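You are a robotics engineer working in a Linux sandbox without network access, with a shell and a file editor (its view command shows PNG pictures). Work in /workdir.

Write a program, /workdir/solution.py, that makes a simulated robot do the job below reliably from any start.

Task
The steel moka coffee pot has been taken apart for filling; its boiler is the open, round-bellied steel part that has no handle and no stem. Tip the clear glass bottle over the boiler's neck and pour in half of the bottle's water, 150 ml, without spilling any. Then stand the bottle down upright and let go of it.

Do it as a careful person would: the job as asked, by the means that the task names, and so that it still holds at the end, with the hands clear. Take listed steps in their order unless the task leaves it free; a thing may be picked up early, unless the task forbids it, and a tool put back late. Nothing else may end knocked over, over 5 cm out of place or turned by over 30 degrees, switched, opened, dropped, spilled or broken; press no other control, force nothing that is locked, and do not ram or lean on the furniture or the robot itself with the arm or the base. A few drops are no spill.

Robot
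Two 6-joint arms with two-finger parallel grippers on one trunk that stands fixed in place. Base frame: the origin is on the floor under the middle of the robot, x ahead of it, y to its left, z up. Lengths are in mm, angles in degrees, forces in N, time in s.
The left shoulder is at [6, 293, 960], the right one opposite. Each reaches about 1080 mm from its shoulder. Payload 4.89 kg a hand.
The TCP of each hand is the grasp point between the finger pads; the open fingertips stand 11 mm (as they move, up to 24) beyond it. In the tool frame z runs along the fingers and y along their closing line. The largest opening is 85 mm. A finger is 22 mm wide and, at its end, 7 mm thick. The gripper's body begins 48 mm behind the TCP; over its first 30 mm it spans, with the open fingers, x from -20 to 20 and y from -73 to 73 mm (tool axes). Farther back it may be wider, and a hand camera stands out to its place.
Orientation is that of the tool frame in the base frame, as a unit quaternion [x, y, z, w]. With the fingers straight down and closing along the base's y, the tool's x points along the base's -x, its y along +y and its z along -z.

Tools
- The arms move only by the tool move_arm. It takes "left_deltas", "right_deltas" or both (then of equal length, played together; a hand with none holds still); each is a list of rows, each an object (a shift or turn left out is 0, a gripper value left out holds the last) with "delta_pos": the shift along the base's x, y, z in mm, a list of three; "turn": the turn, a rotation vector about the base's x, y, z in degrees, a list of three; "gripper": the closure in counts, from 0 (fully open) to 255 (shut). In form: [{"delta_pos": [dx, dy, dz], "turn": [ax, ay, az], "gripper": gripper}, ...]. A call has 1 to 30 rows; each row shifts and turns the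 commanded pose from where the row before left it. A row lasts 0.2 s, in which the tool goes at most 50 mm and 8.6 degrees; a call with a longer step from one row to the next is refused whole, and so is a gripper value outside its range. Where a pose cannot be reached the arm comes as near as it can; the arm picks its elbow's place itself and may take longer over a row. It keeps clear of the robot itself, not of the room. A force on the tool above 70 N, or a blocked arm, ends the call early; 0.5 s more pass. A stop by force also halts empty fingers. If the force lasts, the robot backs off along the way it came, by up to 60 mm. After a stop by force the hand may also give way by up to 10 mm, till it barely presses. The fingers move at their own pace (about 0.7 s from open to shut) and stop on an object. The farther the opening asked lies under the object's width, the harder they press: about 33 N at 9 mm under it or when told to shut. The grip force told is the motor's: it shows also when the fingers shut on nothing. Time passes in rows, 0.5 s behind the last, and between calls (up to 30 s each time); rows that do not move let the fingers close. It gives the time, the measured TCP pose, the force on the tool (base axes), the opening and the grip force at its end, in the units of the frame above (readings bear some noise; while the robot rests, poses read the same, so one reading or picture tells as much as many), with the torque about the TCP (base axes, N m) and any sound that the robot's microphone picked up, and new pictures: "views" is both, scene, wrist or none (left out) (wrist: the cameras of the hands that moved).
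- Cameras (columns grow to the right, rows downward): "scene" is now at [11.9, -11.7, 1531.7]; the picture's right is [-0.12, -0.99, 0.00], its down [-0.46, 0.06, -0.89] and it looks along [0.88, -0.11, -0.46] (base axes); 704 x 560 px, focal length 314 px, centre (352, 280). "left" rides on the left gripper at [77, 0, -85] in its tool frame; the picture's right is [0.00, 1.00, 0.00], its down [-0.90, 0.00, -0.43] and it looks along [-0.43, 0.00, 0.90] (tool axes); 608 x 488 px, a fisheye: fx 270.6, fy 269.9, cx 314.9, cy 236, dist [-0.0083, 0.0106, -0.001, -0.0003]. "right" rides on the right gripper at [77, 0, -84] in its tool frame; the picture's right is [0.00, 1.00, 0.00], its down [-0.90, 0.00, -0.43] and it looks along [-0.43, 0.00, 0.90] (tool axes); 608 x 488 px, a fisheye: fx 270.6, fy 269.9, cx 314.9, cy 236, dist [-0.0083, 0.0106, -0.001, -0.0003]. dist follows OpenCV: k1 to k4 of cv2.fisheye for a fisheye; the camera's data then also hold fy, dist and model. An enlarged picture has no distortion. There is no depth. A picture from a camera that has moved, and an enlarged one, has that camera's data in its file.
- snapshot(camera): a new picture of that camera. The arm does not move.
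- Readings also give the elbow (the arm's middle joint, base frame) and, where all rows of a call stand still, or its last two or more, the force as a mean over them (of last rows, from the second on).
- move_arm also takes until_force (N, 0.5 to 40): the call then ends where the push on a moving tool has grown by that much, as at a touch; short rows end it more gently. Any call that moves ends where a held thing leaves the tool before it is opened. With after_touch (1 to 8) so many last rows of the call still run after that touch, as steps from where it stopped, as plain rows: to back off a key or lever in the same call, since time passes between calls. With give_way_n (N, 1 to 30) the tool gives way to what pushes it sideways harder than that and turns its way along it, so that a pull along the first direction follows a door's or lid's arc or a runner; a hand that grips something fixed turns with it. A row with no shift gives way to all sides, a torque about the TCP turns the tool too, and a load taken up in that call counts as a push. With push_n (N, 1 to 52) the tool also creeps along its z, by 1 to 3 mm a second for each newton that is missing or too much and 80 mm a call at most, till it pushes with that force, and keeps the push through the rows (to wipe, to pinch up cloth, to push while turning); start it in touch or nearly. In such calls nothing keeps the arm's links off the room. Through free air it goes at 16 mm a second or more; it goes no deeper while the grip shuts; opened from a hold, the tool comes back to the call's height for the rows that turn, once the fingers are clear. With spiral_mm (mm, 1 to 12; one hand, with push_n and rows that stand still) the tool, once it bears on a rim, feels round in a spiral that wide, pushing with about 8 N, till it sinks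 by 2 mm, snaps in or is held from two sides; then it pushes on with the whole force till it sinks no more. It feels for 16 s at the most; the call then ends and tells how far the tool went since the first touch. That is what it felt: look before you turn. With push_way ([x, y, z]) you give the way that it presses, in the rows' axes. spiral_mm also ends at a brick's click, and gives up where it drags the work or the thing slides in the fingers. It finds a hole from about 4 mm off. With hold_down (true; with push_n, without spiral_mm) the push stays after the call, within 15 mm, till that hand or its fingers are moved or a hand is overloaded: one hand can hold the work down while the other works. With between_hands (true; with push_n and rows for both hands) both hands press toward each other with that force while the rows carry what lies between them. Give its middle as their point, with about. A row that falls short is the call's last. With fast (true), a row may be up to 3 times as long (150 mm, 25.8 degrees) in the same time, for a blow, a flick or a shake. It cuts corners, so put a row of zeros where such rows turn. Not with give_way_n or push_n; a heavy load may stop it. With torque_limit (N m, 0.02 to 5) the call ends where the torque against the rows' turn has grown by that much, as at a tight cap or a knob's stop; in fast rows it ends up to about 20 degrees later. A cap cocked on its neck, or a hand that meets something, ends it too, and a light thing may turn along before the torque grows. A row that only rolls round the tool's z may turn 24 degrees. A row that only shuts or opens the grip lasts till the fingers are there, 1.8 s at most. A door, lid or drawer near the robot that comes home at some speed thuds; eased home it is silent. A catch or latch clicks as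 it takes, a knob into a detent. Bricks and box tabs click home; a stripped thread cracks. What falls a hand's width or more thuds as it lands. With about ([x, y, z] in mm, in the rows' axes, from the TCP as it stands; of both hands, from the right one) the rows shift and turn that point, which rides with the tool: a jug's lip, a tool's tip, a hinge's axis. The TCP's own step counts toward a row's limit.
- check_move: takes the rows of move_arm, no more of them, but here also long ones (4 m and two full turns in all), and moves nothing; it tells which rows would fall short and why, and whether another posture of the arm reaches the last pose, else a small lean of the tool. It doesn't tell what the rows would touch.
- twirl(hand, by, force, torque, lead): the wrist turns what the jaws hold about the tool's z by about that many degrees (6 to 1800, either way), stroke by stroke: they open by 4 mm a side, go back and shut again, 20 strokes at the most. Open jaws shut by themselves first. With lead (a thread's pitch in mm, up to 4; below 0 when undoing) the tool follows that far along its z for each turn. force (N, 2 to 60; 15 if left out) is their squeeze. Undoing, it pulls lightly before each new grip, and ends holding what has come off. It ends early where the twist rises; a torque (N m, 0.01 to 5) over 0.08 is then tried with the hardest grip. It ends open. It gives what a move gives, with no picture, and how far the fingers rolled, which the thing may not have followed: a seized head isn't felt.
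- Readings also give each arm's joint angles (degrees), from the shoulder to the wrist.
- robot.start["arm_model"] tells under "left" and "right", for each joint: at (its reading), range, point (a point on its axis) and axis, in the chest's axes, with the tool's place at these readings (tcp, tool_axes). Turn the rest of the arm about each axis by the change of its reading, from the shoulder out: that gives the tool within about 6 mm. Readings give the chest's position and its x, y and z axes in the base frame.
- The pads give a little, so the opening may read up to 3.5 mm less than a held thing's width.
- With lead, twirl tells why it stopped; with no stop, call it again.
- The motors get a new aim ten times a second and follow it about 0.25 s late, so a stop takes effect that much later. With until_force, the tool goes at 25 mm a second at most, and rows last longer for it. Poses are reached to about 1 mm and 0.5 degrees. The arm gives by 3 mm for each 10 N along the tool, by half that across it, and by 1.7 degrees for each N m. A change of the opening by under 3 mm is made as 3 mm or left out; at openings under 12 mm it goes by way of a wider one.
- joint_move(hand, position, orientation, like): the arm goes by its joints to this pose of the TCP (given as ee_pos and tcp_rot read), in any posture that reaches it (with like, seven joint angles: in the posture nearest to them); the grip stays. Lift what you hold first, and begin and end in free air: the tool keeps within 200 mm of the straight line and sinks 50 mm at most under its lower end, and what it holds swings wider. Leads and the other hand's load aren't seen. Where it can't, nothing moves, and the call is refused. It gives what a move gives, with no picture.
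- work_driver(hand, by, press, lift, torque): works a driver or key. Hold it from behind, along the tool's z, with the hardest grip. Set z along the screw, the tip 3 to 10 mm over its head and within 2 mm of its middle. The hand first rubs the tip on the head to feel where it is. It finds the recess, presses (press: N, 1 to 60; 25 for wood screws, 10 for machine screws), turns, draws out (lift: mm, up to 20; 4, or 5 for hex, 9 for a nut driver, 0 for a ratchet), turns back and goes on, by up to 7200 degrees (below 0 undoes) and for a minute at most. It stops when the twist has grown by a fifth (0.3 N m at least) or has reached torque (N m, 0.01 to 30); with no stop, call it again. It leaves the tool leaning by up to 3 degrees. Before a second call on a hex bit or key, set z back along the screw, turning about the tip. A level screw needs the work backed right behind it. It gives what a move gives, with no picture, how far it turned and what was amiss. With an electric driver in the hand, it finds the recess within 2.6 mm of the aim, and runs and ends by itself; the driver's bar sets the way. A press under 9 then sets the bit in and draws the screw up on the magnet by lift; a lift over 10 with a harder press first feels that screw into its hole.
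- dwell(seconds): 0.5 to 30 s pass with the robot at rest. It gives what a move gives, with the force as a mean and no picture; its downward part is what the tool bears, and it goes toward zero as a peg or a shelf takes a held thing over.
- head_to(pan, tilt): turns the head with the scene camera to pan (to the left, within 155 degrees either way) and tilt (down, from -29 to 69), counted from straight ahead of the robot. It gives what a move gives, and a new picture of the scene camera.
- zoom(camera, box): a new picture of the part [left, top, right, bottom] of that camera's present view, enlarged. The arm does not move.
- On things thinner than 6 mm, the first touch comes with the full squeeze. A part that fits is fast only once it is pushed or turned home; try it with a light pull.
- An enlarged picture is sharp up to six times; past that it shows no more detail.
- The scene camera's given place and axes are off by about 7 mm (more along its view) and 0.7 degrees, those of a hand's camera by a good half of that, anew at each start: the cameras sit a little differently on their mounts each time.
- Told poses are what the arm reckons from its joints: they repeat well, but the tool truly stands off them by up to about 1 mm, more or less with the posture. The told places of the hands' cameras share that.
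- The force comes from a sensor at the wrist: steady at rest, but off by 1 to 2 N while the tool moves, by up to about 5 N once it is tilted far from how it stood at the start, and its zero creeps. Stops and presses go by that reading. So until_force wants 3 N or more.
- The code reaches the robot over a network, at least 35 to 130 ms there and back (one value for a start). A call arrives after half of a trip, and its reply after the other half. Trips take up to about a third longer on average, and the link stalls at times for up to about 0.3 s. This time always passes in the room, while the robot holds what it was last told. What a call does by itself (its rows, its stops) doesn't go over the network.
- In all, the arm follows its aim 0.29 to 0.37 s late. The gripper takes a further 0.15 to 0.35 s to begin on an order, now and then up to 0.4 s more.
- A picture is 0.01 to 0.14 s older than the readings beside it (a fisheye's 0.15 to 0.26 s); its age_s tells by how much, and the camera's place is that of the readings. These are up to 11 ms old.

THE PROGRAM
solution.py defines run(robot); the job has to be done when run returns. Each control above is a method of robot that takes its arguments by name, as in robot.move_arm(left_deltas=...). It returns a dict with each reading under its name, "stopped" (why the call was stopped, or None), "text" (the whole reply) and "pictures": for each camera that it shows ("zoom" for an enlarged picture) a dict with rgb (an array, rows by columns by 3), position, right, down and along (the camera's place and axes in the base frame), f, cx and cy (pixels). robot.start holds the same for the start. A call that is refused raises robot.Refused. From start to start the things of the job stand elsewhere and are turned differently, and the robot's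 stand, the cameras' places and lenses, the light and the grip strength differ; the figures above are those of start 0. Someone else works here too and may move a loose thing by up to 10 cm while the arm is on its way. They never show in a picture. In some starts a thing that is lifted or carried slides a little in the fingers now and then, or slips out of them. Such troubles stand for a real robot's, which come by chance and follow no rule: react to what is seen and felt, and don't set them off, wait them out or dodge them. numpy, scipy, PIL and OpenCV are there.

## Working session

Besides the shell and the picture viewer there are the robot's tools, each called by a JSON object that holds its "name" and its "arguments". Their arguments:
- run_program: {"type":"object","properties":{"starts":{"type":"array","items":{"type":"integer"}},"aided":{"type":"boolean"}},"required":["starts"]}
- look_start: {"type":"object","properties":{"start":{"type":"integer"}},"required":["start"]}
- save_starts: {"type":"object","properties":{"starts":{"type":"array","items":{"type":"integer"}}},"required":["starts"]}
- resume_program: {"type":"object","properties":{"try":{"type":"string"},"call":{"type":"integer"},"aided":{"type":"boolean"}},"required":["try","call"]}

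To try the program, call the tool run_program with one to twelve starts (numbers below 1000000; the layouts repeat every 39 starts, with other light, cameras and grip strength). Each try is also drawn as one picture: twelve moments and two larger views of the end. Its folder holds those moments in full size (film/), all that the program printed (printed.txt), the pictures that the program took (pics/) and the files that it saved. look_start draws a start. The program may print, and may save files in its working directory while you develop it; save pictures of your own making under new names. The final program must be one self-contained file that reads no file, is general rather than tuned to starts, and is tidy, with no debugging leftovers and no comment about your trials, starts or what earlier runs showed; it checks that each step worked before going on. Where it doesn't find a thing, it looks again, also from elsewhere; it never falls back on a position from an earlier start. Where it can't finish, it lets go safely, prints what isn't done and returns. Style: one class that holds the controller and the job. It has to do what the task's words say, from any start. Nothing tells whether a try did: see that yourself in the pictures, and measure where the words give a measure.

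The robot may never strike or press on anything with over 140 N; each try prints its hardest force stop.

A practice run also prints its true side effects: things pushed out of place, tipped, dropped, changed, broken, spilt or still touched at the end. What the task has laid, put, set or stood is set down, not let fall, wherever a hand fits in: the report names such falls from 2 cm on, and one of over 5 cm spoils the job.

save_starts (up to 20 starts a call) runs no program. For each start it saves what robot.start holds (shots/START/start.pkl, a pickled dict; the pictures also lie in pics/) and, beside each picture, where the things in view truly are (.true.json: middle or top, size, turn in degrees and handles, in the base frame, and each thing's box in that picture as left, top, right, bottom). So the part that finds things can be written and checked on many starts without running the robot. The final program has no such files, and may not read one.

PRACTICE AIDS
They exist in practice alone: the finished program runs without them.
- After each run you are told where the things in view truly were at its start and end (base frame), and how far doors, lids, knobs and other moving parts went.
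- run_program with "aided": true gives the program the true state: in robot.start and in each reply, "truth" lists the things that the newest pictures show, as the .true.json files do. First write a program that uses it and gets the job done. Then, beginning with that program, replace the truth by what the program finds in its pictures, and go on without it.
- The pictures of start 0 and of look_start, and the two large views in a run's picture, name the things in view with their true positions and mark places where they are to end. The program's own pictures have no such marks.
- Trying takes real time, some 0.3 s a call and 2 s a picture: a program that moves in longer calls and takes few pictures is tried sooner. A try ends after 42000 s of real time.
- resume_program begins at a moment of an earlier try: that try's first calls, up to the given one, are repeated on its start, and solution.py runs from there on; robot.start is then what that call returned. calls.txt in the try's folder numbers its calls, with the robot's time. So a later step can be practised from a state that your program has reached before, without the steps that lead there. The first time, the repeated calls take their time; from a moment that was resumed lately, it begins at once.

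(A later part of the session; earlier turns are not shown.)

{"name": "run_program", "arguments": {"starts": [1001,2002,3003,4005,5008,6013,7021,8034,9055,10089,11144,12233], "aided": false}}

```text
start 1001: the program ran to its end; ended at 60 s after 38 calls; force stops 0; side effects: none; picture: runs/020_start1001/film.png
truly, at the start (base frame, mm): soda flask middle [830.0, -100.0, 977.0], turned 180.0 degrees; moka pot middle [881.0, 48.0, 940.0], turned -152.0 degrees; hob four zone key middle [794.0, -140.0, 896.0], slid to -0.0 (shut 0.0, open 2.0); hob two zone key middle [794.0, -60.0, 896.0], slid to -0.0 (shut 0.0, open 2.0); oven temperature dial middle [694.0, -80.0, 807.0], turned to 0.0 degrees (shut 0.0, open 260.0)
truly, at the end (base frame, mm): soda flask middle [852.0, -100.0, 977.0], turned -179.0 degrees; moka pot middle [881.0, 48.0, 940.0], turned -152.0 degrees; hob one zone key middle [794.0, -20.0, 896.0], slid to -0.0 (shut 0.0, open 2.0); hob two zone key middle [794.0, -60.0, 896.0], slid to -0.0 (shut 0.0, open 2.0); hob plus key middle [794.0, 40.0, 896.0], slid to -0.0 (shut 0.0, open 2.0); hob three zone key middle [794.0, -100.0, 896.0], slid to -0.0 (shut 0.0, open 2.0); hob four zone key middle [794.0, -140.0, 896.0], slid to -0.0 (shut 0.0, open 2.0); oven temperature dial middle [694.0, -80.0, 807.0], turned to 0.0 degrees (shut 0.0, open 260.0); oven mode dial middle [694.0, 260.0, 807.0], turned to 0.0 degrees (shut 0.0, open 270.0); open caddy middle [940.0, -400.0, 970.0], turned -170.0 degrees; espresso cup middle [665.0, -517.0, 1457.0], turned 105.0 degrees; narrow drawer middle [911.0, -356.0, 785.0], slid to 0.0 (shut 0.0, open 405.0)
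truly, parts that move: hob four zone key slides from 0 (shut) to 2 (open) mm: -0 at the start, -0 to -0 on the way, -0 at the end; hob two zone key slides from 0 (shut) to 2 (open) mm: -0 at the start, -0 to -0 on the way, -0 at the end; oven temperature dial turns from 0 (shut) to 260 (open) degrees: 0 at the start, 0 to 0 on the way, 0 at the end; hob power key slides from 0 (shut) to 2 (open) mm: -0 at the start, -0 to -0 on the way, -0 at the end; oven mode dial turns from 0 (shut) to 270 (open) degrees: 0 at the start, 0 to 0 on the way, 0 at the end; hob minus key slides from 0 (shut) to 2 (open) mm: -0 at the start, -0 to -0 on the way, -0 at the end; hob plus key slides from 0 (shut) to 2 (open) mm: -0 at the start, -0 to -0 on the way, -0 at the end; hob one zone key slides from 0 (shut) to 2 (open) mm: -0 at the start, -0 to -0 on the way, -0 at the end
Done: poured 151 of 302 ml; the bottle stands upright.

start 2002: the program ran to its end; ended at 62 s after 38 calls; force stops 0; side effects: none; picture: runs/020_start2002/film.png
truly, at the start (base frame, mm): soda flask middle [824.0, -121.0, 977.0], turned 58.0 degrees; moka pot middle [923.0, 51.0, 940.0], turned -111.0 degrees; ramekin middle [560.0, -535.0, 1442.0], turned 180.0 degrees; espresso cup middle [665.0, -517.0, 1457.0], turned 105.0 degrees; serving dish middle [767.0, -460.0, 918.0], turned 180.0 degrees
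truly, at the end (base frame, mm): soda flask middle [853.0, -121.0, 977.0], turned 63.0 degrees; moka pot middle [923.0, 51.0, 940.0], turned -111.0 degrees; hob two zone key middle [794.0, -60.0, 896.0], slid to -0.0 (shut 0.0, open 2.0); hob three zone key middle [794.0, -100.0, 896.0], slid to -0.0 (shut 0.0, open 2.0); hob four zone key middle [794.0, -140.0, 896.0], slid to -0.0 (shut 0.0, open 2.0); oven temperature dial middle [694.0, -80.0, 807.0], turned to 0.0 degrees (shut 0.0, open 260.0); ramekin middle [560.0, -535.0, 1442.0], turned 180.0 degrees; oven mode dial middle [694.0, 260.0, 807.0], turned to 0.0 degrees (shut 0.0, open 270.0); open caddy middle [902.0, -400.0, 970.0], turned -170.0 degrees; espresso cup middle [665.0, -517.0, 1457.0], turned 105.0 degrees; serving dish middle [767.0, -460.0, 918.0], turned 180.0 degrees; narrow drawer middle [911.0, -356.0, 785.0], slid to 0.0 (shut 0.0, open 405.0)
truly, parts that move: hob power key slides from 0 (shut) to 2 (open) mm: -0 at the start, -0 to -0 on the way, -0 at the end; hob minus key slides from 0 (shut) to 2 (open) mm: -0 at the start, -0 to -0 on the way, -0 at the end; oven mode dial turns from 0 (shut) to 270 (open) degrees: 0 at the start, 0 to 0 on the way, 0 at the end; oven temperature dial turns from 0 (shut) to 260 (open) degrees: 0 at the start, 0 to 0 on the way, 0 at the end; hob plus key slides from 0 (shut) to 2 (open) mm: -0 at the start, -0 to -0 on the way, -0 at the end; hob one zone key slides from 0 (shut) to 2 (open) mm: -0 at the start, -0 to -0 on the way, -0 at the end; hob two zone key slides from 0 (shut) to 2 (open) mm: -0 at the start, -0 to -0 on the way, -0 at the end; hob three zone key slides from 0 (shut) to 2 (open) mm: 1.5 at the start, -0 to 1.5 on the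 way, -0 at the end
Done: poured 152 of 301 ml; the bottle stands upright.

start 3003: the program ran to its end; ended at 62 s after 38 calls; force stops 0; side effects: none; picture: runs/020_start3003/film.png
truly, at the start (base frame, mm): soda flask middle [819.0, -115.0, 977.0], turned 23.0 degrees; moka pot middle [951.0, 45.0, 940.0], turned 27.0 degrees; radio volume dial middle [212.0, -503.0, 1269.0], turned to 0.0 degrees (shut 0.0, open 200.0); teapot middle [409.0, -535.0, 1465.0], turned -20.0 degrees; ramekin middle [560.0, -535.0, 1442.0], turned 180.0 degrees; radio middle [140.0, -550.0, 1253.0], turned 180.0 degrees
truly, at the end (base frame, mm): soda flask middle [854.0, -117.0, 977.0], turned 24.0 degrees; moka pot middle [951.0, 45.0, 940.0], turned 27.0 degrees; hob three zone key middle [794.0, -100.0, 896.0], slid to -0.0 (shut 0.0, open 2.0); hob four zone key middle [794.0, -140.0, 896.0], slid to -0.0 (shut 0.0, open 2.0); oven temperature dial middle [694.0, -80.0, 807.0], turned to 0.0 degrees (shut 0.0, open 260.0); radio volume dial middle [212.0, -503.0, 1269.0], turned to 0.0 degrees (shut 0.0, open 200.0); oven mode dial middle [694.0, 260.0, 807.0], turned to 0.0 degrees (shut 0.0, open 270.0); open caddy middle [912.0, -400.0, 970.0], turned -170.0 degrees; teapot middle [409.0, -535.0, 1465.0], turned -20.0 degrees; ramekin middle [560.0, -535.0, 1442.0], turned 180.0 degrees; radio middle [140.0, -550.0, 1253.0], turned 180.0 degrees; serving dish middle [777.0, -460.0, 918.0], turned 180.0 degrees; narrow drawer middle [911.0, -356.0, 785.0], slid to 0.0 (shut 0.0, open 405.0)
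truly, parts that move: radio volume dial turns from 0 (shut) to 200 (open) degrees: 0 at the start, 0 to 0 on the way, 0 at the end; oven mode dial turns from 0 (shut) to 270 (open) degrees: 0 at the start, 0 to 0 on the way, 0 at the end; hob two zone key slides from 0 (shut) to 2 (open) mm: -0 at the start, -0 to -0 on the way, -0 at the end; oven temperature dial turns from 0 (shut) to 260 (open) degrees: 0 at the start, 0 to 0 on the way, 0 at the end; hob minus key slides from 0 (shut) to 2 (open) mm: -0 at the start, -0 to -0 on the way, -0 at the end; hob power key slides from 0 (shut) to 2 (open) mm: -0 at the start, -0 to -0 on the way, -0 at the end; hob plus key slides from 0 (shut) to 2 (open) mm: -0 at the start, -0 to -0 on the way, -0 at the end; hob one zone key slides from 0 (shut) to 2 (open) mm: -0 at the start, -0 to -0 on the way, -0 at the end
Done: poured 147 of 301 ml; the bottle stands upright.

start 4005: the program ran to its end; ended at 71 s after 44 calls; force stops 0; side effects: none; picture: runs/020_start4005/film.png
truly, at the start (base frame, mm): soda flask middle [780.0, -150.0, 977.0], turned 180.0 degrees; moka pot middle [904.0, 129.0, 940.0], turned -53.0 degrees
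truly, at the end (base frame, mm): soda flask middle [815.0, -158.0, 977.0], turned -179.0 degrees; moka pot middle [904.0, 129.0, 940.0], turned -53.0 degrees; hob two zone key middle [744.0, -110.0, 896.0], slid to -0.0 (shut 0.0, open 2.0); hob three zone key middle [744.0, -150.0, 896.0], slid to -0.0 (shut 0.0, open 2.0); hob four zone key middle [744.0, -190.0, 896.0], slid to -0.0 (shut 0.0, open 2.0); oven temperature dial middle [644.0, -130.0, 807.0], turned to -0.0 degrees (shut 0.0, open 260.0); oven mode dial middle [644.0, 210.0, 807.0], turned to 0.0 degrees (shut 0.0, open 270.0); open caddy middle [890.0, -435.0, 970.0], turned -170.0 degrees; serving dish middle [755.0, -495.0, 918.0], turned 180.0 degrees; narrow drawer middle [861.0, -406.0, 785.0], slid to 0.0 (shut 0.0, open 405.0)
truly, parts that move: oven mode dial turns from 0 (shut) to 270 (open) degrees: 0 at the start, 0 to 0 on the way, 0 at the end; moka pot lid turns from 0 (shut) to 105 (open) degrees: -0 at the start, -0 to -0 on the way, -0 at the end; oven temperature dial turns from 0 (shut) to 260 (open) degrees: -0 at the start, -0 to -0 on the way, -0 at the end; hob power key slides from 0 (shut) to 2 (open) mm: -0 at the start, -0 to -0 on the way, -0 at the end; hob minus key slides from 0 (shut) to 2 (open) mm: -0 at the start, -0 to -0 on the way, -0 at the end; hob plus key slides from 0 (shut) to 2 (open) mm: -0 at the start, -0 to -0 on the way, -0 at the end; hob one zone key slides from 0 (shut) to 2 (open) mm: -0 at the start, -0 to -0 on the way, -0 at the end; hob two zone key slides from 0 (shut) to 2 (open) mm: -0 at the start, -0 to -0 on the way, -0 at the end
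Done: poured 145 of 302 ml; the bottle stands upright.

start 5008: the program ran to its end; ended at 64 s after 38 calls; force stops 0; side effects: none; picture: runs/020_start5008/film.png
truly, at the start (base frame, mm): soda flask middle [780.0, -250.0, 977.0], turned 180.0 degrees; moka pot middle [905.0, -15.0, 940.0], turned -105.0 degrees
truly, at the end (base frame, mm): soda flask middle [803.0, -252.0, 977.0], turned -179.0 degrees; moka pot middle [905.0, -15.0, 940.0], turned -105.0 degrees; hob two zone key middle [744.0, -210.0, 896.0], slid to -0.0 (shut 0.0, open 2.0); hob three zone key middle [744.0, -250.0, 896.0], slid to -0.0 (shut 0.0, open 2.0); hob four zone key middle [744.0, -290.0, 896.0], slid to -0.0 (shut 0.0, open 2.0); oven temperature dial middle [644.0, -230.0, 807.0], turned to 0.0 degrees (shut 0.0, open 260.0); oven mode dial middle [644.0, 110.0, 807.0], turned to -0.0 degrees (shut 0.0, open 270.0); open caddy middle [890.0, -550.0, 970.0], turned -170.0 degrees
truly, parts that move: oven mode dial turns from 0 (shut) to 270 (open) degrees: -0 at the start, -0 to -0 on the way, -0 at the end; moka pot lid turns from 0 (shut) to 105 (open) degrees: -0 at the start, -0 to -0 on the way, -0 at the end; hob power key slides from 0 (shut) to 2 (open) mm: -0 at the start, -0 to -0 on the way, -0 at the end; hob minus key slides from 0 (shut) to 2 (open) mm: -0 at the start, -0 to -0 on the way, -0 at the end; hob plus key slides from 0 (shut) to 2 (open) mm: -0 at the start, -0 to -0 on the way, -0 at the end; hob one zone key slides from 0 (shut) to 2 (open) mm: -0 at the start, -0 to -0 on the way, -0 at the end; hob two zone key slides from 0 (shut) to 2 (open) mm: -0 at the start, -0 to -0 on the way, -0 at the end; hob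 three zone key slides from 0 (shut) to 2 (open) mm: 1.5 at the start, -0 to 1.5 on the way, -0 at the end
Done: poured 154 of 302 ml; the bottle stands upright.

start 6013: the program ran to its end; ended at 134 s after 82 calls; force stops 0; side effects: none; picture: runs/020_start6013/film.png
truly, at the start (base frame, mm): soda flask middle [780.0, -200.0, 977.0], turned 180.0 degrees; moka pot middle [968.0, 127.0, 940.0], turned -16.0 degrees
truly, at the end (base frame, mm): soda flask middle [813.0, -215.0, 977.0], turned 179.0 degrees; moka pot middle [968.0, 127.0, 940.0], turned -16.0 degrees; hob three zone key middle [744.0, -200.0, 896.0], slid to -0.0 (shut 0.0, open 2.0); hob four zone key middle [744.0, -240.0, 896.0], slid to -0.0 (shut 0.0, open 2.0); oven temperature dial middle [644.0, -180.0, 807.0], turned to 0.0 degrees (shut 0.0, open 260.0); oven mode dial middle [644.0, 160.0, 807.0], turned to 0.0 degrees (shut 0.0, open 270.0); open caddy middle [823.0, -500.0, 970.0], turned -170.0 degrees; narrow drawer middle [861.0, -456.0, 785.0], slid to 0.0 (shut 0.0, open 405.0); serving dish middle [688.0, -560.0, 918.0], turned 180.0 degrees
truly, parts that move: oven mode dial turns from 0 (shut) to 270 (open) degrees: 0 at the start, 0 to 0 on the way, 0 at the end; moka pot lid turns from 0 (shut) to 105 (open) degrees: -0 at the start, -0 to -0 on the way, -0 at the end; oven temperature dial turns from 0 (shut) to 260 (open) degrees: 0 at the start, 0 to 0 on the way, 0 at the end; hob power key slides from 0 (shut) to 2 (open) mm: -0 at the start, -0 to -0 on the way, -0 at the end; hob minus key slides from 0 (shut) to 2 (open) mm: -0 at the start, -0 to -0 on the way, -0 at the end; hob plus key slides from 0 (shut) to 2 (open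) mm: -0 at the start, -0 to -0 on the way, -0 at the end; hob one zone key slides from 0 (shut) to 2 (open) mm: -0 at the start, -0 to -0 on the way, -0 at the end; hob two zone key slides from 0 (shut) to 2 (open) mm: -0 at the start, -0 to -0 on the way, -0 at the end
Done: poured 153 of 303 ml; the bottle stands upright.

start 7021: the program ran to its end; ended at 63 s after 38 calls; force stops 0; side effects: none; picture: runs/020_start7021/film.png
truly, at the start (base frame, mm): soda flask middle [830.0, -100.0, 977.0], turned 180.0 degrees; moka pot middle [957.0, 93.0, 940.0], turned -114.0 degrees; hob four zone key middle [794.0, -140.0, 896.0], slid to -0.0 (shut 0.0, open 2.0); hob two zone key middle [794.0, -60.0, 896.0], slid to -0.0 (shut 0.0, open 2.0); serving dish middle [759.0, -460.0, 918.0], turned 180.0 degrees; oven temperature dial middle [694.0, -80.0, 807.0], turned to -0.0 degrees (shut 0.0, open 260.0)
truly, at the end (base frame, mm): soda flask middle [849.0, -101.0, 977.0], turned -179.0 degrees; moka pot middle [957.0, 93.0, 940.0], turned -114.0 degrees; hob one zone key middle [794.0, -20.0, 896.0], slid to -0.0 (shut 0.0, open 2.0); hob two zone key middle [794.0, -60.0, 896.0], slid to -0.0 (shut 0.0, open 2.0); hob three zone key middle [794.0, -100.0, 896.0], slid to -0.0 (shut 0.0, open 2.0); hob four zone key middle [794.0, -140.0, 896.0], slid to -0.0 (shut 0.0, open 2.0); oven temperature dial middle [694.0, -80.0, 807.0], turned to -0.0 degrees (shut 0.0, open 260.0); oven mode dial middle [694.0, 260.0, 807.0], turned to 0.0 degrees (shut 0.0, open 270.0); open caddy middle [894.0, -400.0, 970.0], turned -170.0 degrees; serving dish middle [759.0, -460.0, 918.0], turned 180.0 degrees; narrow drawer middle [911.0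, -356.0, 785.0], slid to 0.0 (shut 0.0, open 405.0)
truly, parts that move: hob four zone key slides from 0 (shut) to 2 (open) mm: -0 at the start, -0 to -0 on the way, -0 at the end; hob two zone key slides from 0 (shut) to 2 (open) mm: -0 at the start, -0 to -0 on the way, -0 at the end; oven temperature dial turns from 0 (shut) to 260 (open) degrees: -0 at the start, -0 to -0 on the way, -0 at the end; hob power key slides from 0 (shut) to 2 (open) mm: -0 at the start, -0 to -0 on the way, -0 at the end; hob minus key slides from 0 (shut) to 2 (open) mm: -0 at the start, -0 to -0 on the way, -0 at the end; oven mode dial turns from 0 (shut) to 270 (open) degrees: 0 at the start, 0 to 0 on the way, 0 at the end; hob plus key slides from 0 (shut) to 2 (open) mm: -0 at the start, -0 to -0 on the way, -0 at the end; hob one zone key slides from 0 (shut) to 2 (open) mm: -0 at the start, -0 to -0 on the way, -0 at the end
Done: poured 146 of 302 ml; the bottle stands upright.

start 8034: the program ran to its end; ended at 62 s after 38 calls; force stops 0; side effects: none; picture: runs/020_start8034/film.png
truly, at the start (base frame, mm): soda flask middle [819.0, -115.0, 977.0], turned 23.0 degrees; moka pot middle [951.0, 45.0, 940.0], turned 27.0 degrees
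truly, at the end (base frame, mm): soda flask middle [854.0, -116.0, 977.0], turned 25.0 degrees; moka pot middle [951.0, 45.0, 940.0], turned 27.0 degrees; hob two zone key middle [794.0, -60.0, 896.0], slid to -0.0 (shut 0.0, open 2.0); hob three zone key middle [794.0, -100.0, 896.0], slid to -0.0 (shut 0.0, open 2.0); hob four zone key middle [794.0, -140.0, 896.0], slid to -0.0 (shut 0.0, open 2.0); oven temperature dial middle [694.0, -80.0, 807.0], turned to -0.0 degrees (shut 0.0, open 260.0); oven mode dial middle [694.0, 260.0, 807.0], turned to 0.0 degrees (shut 0.0, open 270.0); open caddy middle [912.0, -400.0, 970.0], turned -170.0 degrees; serving dish middle [777.0, -460.0, 918.0], turned 180.0 degrees; narrow drawer middle [911.0, -356.0, 785.0], slid to 0.0 (shut 0.0, open 405.0)
truly, parts that move: oven mode dial turns from 0 (shut) to 270 (open) degrees: 0 at the start, 0 to 0 on the way, 0 at the end; oven temperature dial turns from 0 (shut) to 260 (open) degrees: -0 at the start, -0 to -0 on the way, -0 at the end; hob minus key slides from 0 (shut) to 2 (open) mm: -0 at the start, -0 to -0 on the way, -0 at the end; hob power key slides from 0 (shut) to 2 (open) mm: -0 at the start, -0 to -0 on the way, -0 at the end; hob plus key slides from 0 (shut) to 2 (open) mm: -0 at the start, -0 to -0 on the way, -0 at the end; hob one zone key slides from 0 (shut) to 2 (open) mm: -0 at the start, -0 to -0 on the way, -0 at the end; hob two zone key slides from 0 (shut) to 2 (open) mm: -0 at the start, -0 to -0 on the way, -0 at the end; hob three zone key slides from 0 (shut) to 2 (open) mm: 1.5 at the start, -0 to 1.5 on the way, -0 at the end
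Done: poured 152 of 301 ml; the bottle stands upright.

start 9055: the program ran to its end; ended at 66 s after 40 calls; force stops 0; side effects: none; picture: runs/020_start9055/film.png
truly, at the start (base frame, mm): soda flask middle [780.0, -200.0, 977.0], turned 180.0 degrees; moka pot middle [968.0, 127.0, 940.0], turned -16.0 degrees
truly, at the end (base frame, mm): soda flask middle [803.0, -205.0, 977.0], turned 179.0 degrees; moka pot middle [968.0, 127.0, 940.0], turned -15.0 degrees; hob two zone key middle [744.0, -160.0, 896.0], slid to -0.0 (shut 0.0, open 2.0); hob three zone key middle [744.0, -200.0, 896.0], slid to -0.0 (shut 0.0, open 2.0); hob four zone key middle [744.0, -240.0, 896.0], slid to -0.0 (shut 0.0, open 2.0); oven temperature dial middle [644.0, -180.0, 807.0], turned to -0.0 degrees (shut 0.0, open 260.0); oven mode dial middle [644.0, 160.0, 807.0], turned to 0.0 degrees (shut 0.0, open 270.0); open caddy middle [823.0, -500.0, 970.0], turned -170.0 degrees; narrow drawer middle [861.0, -456.0, 785.0], slid to 0.0 (shut 0.0, open 405.0)
truly, parts that move: oven mode dial turns from 0 (shut) to 270 (open) degrees: 0 at the start, 0 to 0 on the way, 0 at the end; hob minus key slides from 0 (shut) to 2 (open) mm: -0 at the start, -0 to -0 on the way, -0 at the end; hob plus key slides from 0 (shut) to 2 (open) mm: -0 at the start, -0 to -0 on the way, -0 at the end; moka pot lid turns from 0 (shut) to 105 (open) degrees: -0 at the start, -0 to -0 on the way, -0 at the end; hob one zone key slides from 0 (shut) to 2 (open) mm: -0 at the start, -0 to -0 on the way, -0 at the end; oven temperature dial turns from 0 (shut) to 260 (open) degrees: -0 at the start, -0 to -0 on the way, -0 at the end; hob power key slides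 from 0 (shut) to 2 (open) mm: -0 at the start, -0 to -0 on the way, -0 at the end; hob two zone key slides from 0 (shut) to 2 (open) mm: -0 at the start, -0 to -0 on the way, -0 at the end
Done: poured 147 of 304 ml; the bottle stands upright.

start 10089: the program ran to its end; ended at 69 s after 40 calls; force stops 0; side effects: none; picture: runs/020_start10089/film.png
truly, at the start (base frame, mm): soda flask middle [780.0, -150.0, 977.0], turned 180.0 degrees; moka pot middle [904.0, 129.0, 940.0], turned -53.0 degrees; hob four zone key middle [744.0, -190.0, 896.0], slid to -0.0 (shut 0.0, open 2.0); hob two zone key middle [744.0, -110.0, 896.0], slid to -0.0 (shut 0.0, open 2.0); ramekin middle [510.0, -585.0, 1442.0], turned 180.0 degrees; oven temperature dial middle [644.0, -130.0, 807.0], turned to 0.0 degrees (shut 0.0, open 260.0); espresso cup middle [615.0, -567.0, 1457.0], turned 105.0 degrees
truly, at the end (base frame, mm): soda flask middle [802.0, -154.0, 977.0], turned 178.0 degrees; moka pot middle [904.0, 129.0, 940.0], turned -53.0 degrees; hob two zone key middle [744.0, -110.0, 896.0], slid to -0.0 (shut 0.0, open 2.0); hob three zone key middle [744.0, -150.0, 896.0], slid to -0.0 (shut 0.0, open 2.0); hob four zone key middle [744.0, -190.0, 896.0], slid to -0.0 (shut 0.0, open 2.0); oven temperature dial middle [644.0, -130.0, 807.0], turned to 0.0 degrees (shut 0.0, open 260.0); oven mode dial middle [644.0, 210.0, 807.0], turned to 0.0 degrees (shut 0.0, open 270.0); ramekin middle [510.0, -585.0, 1442.0], turned 180.0 degrees; open caddy middle [890.0, -435.0, 970.0], turned -170.0 degrees; espresso cup middle [615.0, -567.0, 1457.0], turned 105.0 degrees; serving dish middle [755.0, -495.0, 918.0], turned 180.0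 degrees; narrow drawer middle [861.0, -406.0, 785.0], slid to 0.0 (shut 0.0, open 405.0)
truly, parts that move: hob four zone key slides from 0 (shut) to 2 (open) mm: -0 at the start, -0 to -0 on the way, -0 at the end; hob two zone key slides from 0 (shut) to 2 (open) mm: -0 at the start, -0 to -0 on the way, -0 at the end; oven temperature dial turns from 0 (shut) to 260 (open) degrees: 0 at the start, 0 to 0 on the way, 0 at the end; hob power key slides from 0 (shut) to 2 (open) mm: -0 at the start, -0 to -0 on the way, -0 at the end; hob minus key slides from 0 (shut) to 2 (open) mm: -0 at the start, -0 to -0 on the way, -0 at the end; hob plus key slides from 0 (shut) to 2 (open) mm: -0 at the start, -0 to -0 on the way, -0 at the end; oven mode dial turns from 0 (shut) to 270 (open) degrees: 0 at the start, 0 to 0 on the way, 0 at the end; moka pot lid turns from 0 (shut) to 105 (open) degrees: -0 at the start, -0 to -0 on the way, -0 at the end
Done: poured 153 of 304 ml; the bottle stands upright.

start 11144: the program ran to its end; ended at 153 s after 99 calls; force stops 0; side effects: none; picture: runs/020_start11144/film.png
truly, at the start (base frame, mm): soda flask middle [780.0, -150.0, 977.0], turned 180.0 degrees; moka pot middle [929.0, 130.0, 940.0], turned 48.0 degrees; hob four zone key middle [744.0, -190.0, 896.0], slid to -0.0 (shut 0.0, open 2.0); hob two zone key middle [744.0, -110.0, 896.0], slid to -0.0 (shut 0.0, open 2.0); ramekin middle [510.0, -585.0, 1442.0], turned 180.0 degrees; oven temperature dial middle [644.0, -130.0, 807.0], turned to 0.0 degrees (shut 0.0, open 260.0); espresso cup middle [615.0, -567.0, 1457.0], turned 105.0 degrees; serving dish middle [715.0, -510.0, 918.0], turned 180.0 degrees
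truly, at the end (base frame, mm): soda flask middle [809.0, -157.0, 977.0], turned -180.0 degrees; moka pot middle [929.0, 130.0, 940.0], turned 48.0 degrees; hob one zone key middle [744.0, -70.0, 896.0], slid to -0.0 (shut 0.0, open 2.0); hob two zone key middle [744.0, -110.0, 896.0], slid to -0.0 (shut 0.0, open 2.0); hob three zone key middle [744.0, -150.0, 896.0], slid to -0.0 (shut 0.0, open 2.0); hob four zone key middle [744.0, -190.0, 896.0], slid to -0.0 (shut 0.0, open 2.0); oven temperature dial middle [644.0, -130.0, 807.0], turned to 0.0 degrees (shut 0.0, open 260.0); oven mode dial middle [644.0, 210.0, 807.0], turned to 0.0 degrees (shut 0.0, open 270.0); open caddy middle [850.0, -450.0, 970.0], turned -170.0 degrees; ramekin middle [510.0, -585.0, 1442.0], turned 180.0 degrees; espresso cup middle [615.0, -567.0, 1457.0], turned 105.0 degrees; serving dish middle [715.0, -510.0, 918.0], turned 180.0 degrees; narrow drawer middle [861.0, -406.0, 785.0], slid to 0.0 (shut 0.0, open 405.0)
truly, parts that move: hob four zone key slides from 0 (shut) to 2 (open) mm: -0 at the start, -0 to -0 on the way, -0 at the end; hob two zone key slides from 0 (shut) to 2 (open) mm: -0 at the start, -0 to -0 on the way, -0 at the end; oven temperature dial turns from 0 (shut) to 260 (open) degrees: 0 at the start, 0 to 0 on the way, 0 at the end; hob power key slides from 0 (shut) to 2 (open) mm: -0 at the start, -0 to -0 on the way, -0 at the end; oven mode dial turns from 0 (shut) to 270 (open) degrees: 0 at the start, 0 to 0 on the way, 0 at the end; moka pot lid turns from 0 (shut) to 105 (open) degrees: -0 at the start, -0 to -0 on the way, -0 at the end; hob minus key slides from 0 (shut) to 2 (open) mm: -0 at the start, -0 to -0 on the way, -0 at the end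; hob plus key slides from 0 (shut) to 2 (open) mm: -0 at the start, -0 to -0 on the way, -0 at the end
Done: poured 149 of 302 ml; the bottle stands upright.

start 12233: the program ran to its end; ended at 64 s after 38 calls; force stops 0; side effects: none; picture: runs/020_start12233/film.png
truly, at the start (base frame, mm): soda flask middle [830.0, -100.0, 977.0], turned 180.0 degrees; moka pot middle [881.0, 48.0, 940.0], turned -152.0 degrees; hob four zone key middle [794.0, -140.0, 896.0], slid to -0.0 (shut 0.0, open 2.0); ramekin middle [560.0, -535.0, 1442.0], turned 180.0 degrees; hob two zone key middle [794.0, -60.0, 896.0], slid to -0.0 (shut 0.0, open 2.0); radio volume dial middle [212.0, -503.0, 1269.0], turned to 0.0 degrees (shut 0.0, open 200.0); espresso cup middle [665.0, -517.0, 1457.0], turned 105.0 degrees; teapot middle [409.0, -535.0, 1465.0], turned -20.0 degrees; oven temperature dial middle [694.0, -80.0, 807.0], turned to -0.0 degrees (shut 0.0, open 260.0)
truly, at the end (base frame, mm): soda flask middle [851.0, -101.0, 977.0], turned -179.0 degrees; moka pot middle [881.0, 48.0, 940.0], turned -152.0 degrees; hob one zone key middle [794.0, -20.0, 896.0], slid to -0.0 (shut 0.0, open 2.0); hob two zone key middle [794.0, -60.0, 896.0], slid to -0.0 (shut 0.0, open 2.0); hob three zone key middle [794.0, -100.0, 896.0], slid to -0.0 (shut 0.0, open 2.0); hob plus key middle [794.0, 40.0, 896.0], slid to -0.0 (shut 0.0, open 2.0); hob four zone key middle [794.0, -140.0, 896.0], slid to -0.0 (shut 0.0, open 2.0); oven temperature dial middle [694.0, -80.0, 807.0], turned to -0.0 degrees (shut 0.0, open 260.0); oven mode dial middle [694.0, 260.0, 807.0], turned to 0.0 degrees (shut 0.0, open 270.0); ramekin middle [560.0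, -535.0, 1442.0], turned 180.0 degrees; open caddy middle [940.0, -400.0, 970.0], turned -170.0 degrees; radio volume dial middle [212.0, -503.0, 1269.0], turned to 0.0 degrees (shut 0.0, open 200.0); espresso cup middle [665.0, -517.0, 1457.0], turned 105.0 degrees; teapot middle [409.0, -535.0, 1465.0], turned -20.0 degrees; narrow drawer middle [911.0, -356.0, 785.0], slid to 0.0 (shut 0.0, open 405.0)
truly, parts that move: hob four zone key slides from 0 (shut) to 2 (open) mm: -0 at the start, -0 to -0 on the way, -0 at the end; hob two zone key slides from 0 (shut) to 2 (open) mm: -0 at the start, -0 to -0 on the way, -0 at the end; radio volume dial turns from 0 (shut) to 200 (open) degrees: 0 at the start, 0 to 0 on the way, 0 at the end; oven temperature dial turns from 0 (shut) to 260 (open) degrees: -0 at the start, -0 to -0 on the way, -0 at the end; hob power key slides from 0 (shut) to 2 (open) mm: -0 at the start, -0 to -0 on the way, -0 at the end; hob minus key slides from 0 (shut) to 2 (open) mm: -0 at the start, -0 to -0 on the way, -0 at the end; oven mode dial turns from 0 (shut) to 270 (open) degrees: 0 at the start, 0 to 0 on the way, 0 at the end; hob plus key slides from 0 (shut) to 2 (open) mm: -0 at the start, -0 to -0 on the way, -0 at the end
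Done: poured 156 of 302 ml; the bottle stands upright.
```

```bash
cd /workdir && cmp solution.py dev/main.py && echo same; wc -l solution.py; ls runs | grep '^020'; for s in 6013 11144; do echo "== $s"; ls runs/020_start$s; cat runs/020_start$s/printed.txt; cut -c1-170 runs/020_start$s/calls.txt; done
```

```text
same
590 solution.py
020_start1001
020_start10089
020_start11144
020_start12233
020_start2002
020_start3003
020_start4005
020_start5008
020_start6013
020_start7021
020_start8034
020_start9055
== 6013
calls.txt
film
film.png
pics
printed.txt
solution.py
Done: poured 153 of 303 ml; the bottle stands upright.
1 4.5 s joint_move
2 5.8 s move_arm
3 5.8 s zoom
4 10.0 s move_arm
5 10.1 s zoom
6 11.3 s snapshot
7 13.6 s move_arm
8 13.6 s zoom
9 14.9 s snapshot
10 17.3 s move_arm
11 17.3 s zoom
12 19.5 s move_arm
13 21.4 s move_arm
14 21.5 s zoom
15 24.1 s move_arm
16 26.0 s move_arm
17 26.1 s zoom
18 31.3 s move_arm
19 31.3 s zoom
20 32.4 s snapshot
21 36.8 s move_arm
22 36.8 s zoom
23 38.9 s dwell
24 39.0 s zoom
25 41.1 s dwell
26 44.4 s move_arm
27 44.5 s zoom
28 46.6 s dwell
29 47.5 s move_arm
30 47.5 s zoom
31 49.6 s dwell
32 53.5 s move_arm
33 53.6 s zoom
34 55.6 s dwell
35 59.3 s move_arm
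36 60.6 s move_arm
37 62.3 s move_arm
38 63.2 s move_arm
39 63.5 s zoom
40 65.6 s move_arm
41 65.7 s zoom
42 69.0 s move_arm
43 71.5 s move_arm
44 71.5 s zoom
45 76.0 s move_arm
46 76.0 s zoom
47 77.2 s snapshot
48 79.5 s move_arm
49 79.6 s zoom
50 80.8 s snapshot
51 83.2 s move_arm
52 83.2 s zoom
53 85.3 s move_arm
54 87.4 s move_arm
55 87.4 s zoom
56 89.9 s move_arm
57 91.8 s move_arm
58 91.9 s zoom
59 96.8 s move_arm
60 96.9 s zoom
61 97.8 s snapshot
62 102.1 s move_arm
63 102.1 s zoom
64 103.1 s snapshot
65 104.1 s move_arm
66 108.8 s move_arm
67 108.9 s zoom
68 113.2 s move_arm
69 113.3 s zoom
70 115.0 s move_arm
71 115.1 s zoom
72 119.9 s move_arm
73 120.0 s zoom
74 121.9 s dwell
75 125.3 s move_arm
76 126.6 s move_arm
77 128.3 s move_arm
78 129.2 s move_arm
79 129.2 s zoom
80 131.2 s move_arm
81 131.2 s zoom
82 134.4 s move_arm
== 11144
calls.txt
film
film.png
pics
printed.txt
solution.py
Done: poured 149 of 302 ml; the bottle stands upright.
1 4.6 s joint_move
2 5.8 s move_arm
3 5.8 s zoom
4 10.0 s move_arm
5 10.1 s zoom
6 11.4 s snapshot
7 13.9 s move_arm
8 14.0 s zoom
9 15.3 s snapshot
10 17.8 s move_arm
11 17.9 s zoom
12 20.1 s move_arm
13 22.1 s move_arm
14 22.2 s zoom
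15 24.7 s move_arm
16 26.6 s move_arm
17 26.8 s zoom
18 29.0 s dwell
19 29.1 s zoom
20 31.2 s dwell
21 32.4 s move_arm
22 33.8 s move_arm
23 36.5 s move_arm
24 37.7 s move_arm
25 37.8 s zoom
26 41.1 s move_arm
27 44.2 s move_arm
28 44.3 s zoom
29 48.3 s move_arm
30 48.4 s zoom
31 49.7 s snapshot
32 52.1 s move_arm
33 52.2 s zoom
34 53.4 s snapshot
35 55.8 s move_arm
36 55.9 s zoom
37 58.0 s move_arm
38 60.0 s move_arm
39 60.0 s zoom
40 62.4 s move_arm
41 64.4 s move_arm
42 64.6 s zoom
43 66.7 s dwell
44 66.8 s zoom
45 68.9 s dwell
46 70.4 s move_arm
47 70.5 s zoom
48 72.6 s dwell
49 73.5 s move_arm
50 73.6 s zoom
51 75.7 s dwell
52 77.5 s move_arm
53 78.7 s move_arm
54 79.8 s move_arm
55 80.9 s move_arm
56 82.3 s move_arm
57 84.1 s move_arm
58 85.5 s move_arm
59 85.6 s zoom
60 88.8 s move_arm
61 91.2 s move_arm
62 91.3 s zoom
63 95.1 s move_arm
64 95.2 s zoom
65 96.2 s snapshot
66 98.5 s move_arm
67 98.6 s zoom
68 99.8 s snapshot
69 102.0 s move_arm
70 102.1 s zoom
71 104.4 s move_arm
72 106.6 s move_arm
73 106.7 s zoom
74 109.0 s move_arm
75 111.0 s move_arm
76 111.2 s zoom
77 115.5 s move_arm
78 115.6 s zoom
79 116.7 s snapshot
80 120.9 s move_arm
81 121.0 s zoom
82 122.2 s snapshot
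83 123.2 s move_arm
84 128.0 s move_arm
85 128.1 s zoom
86 132.4 s move_arm
87 132.5 s zoom
88 134.4 s move_arm
89 134.5 s zoom
90 138.8 s move_arm
91 138.8 s zoom
92 143.5 s move_arm
93 144.9 s move_arm
94 146.7 s move_arm
95 147.7 s move_arm
96 147.8 s zoom
97 149.8 s move_arm
98 149.9 s zoom
99 153.1 s move_arm
```

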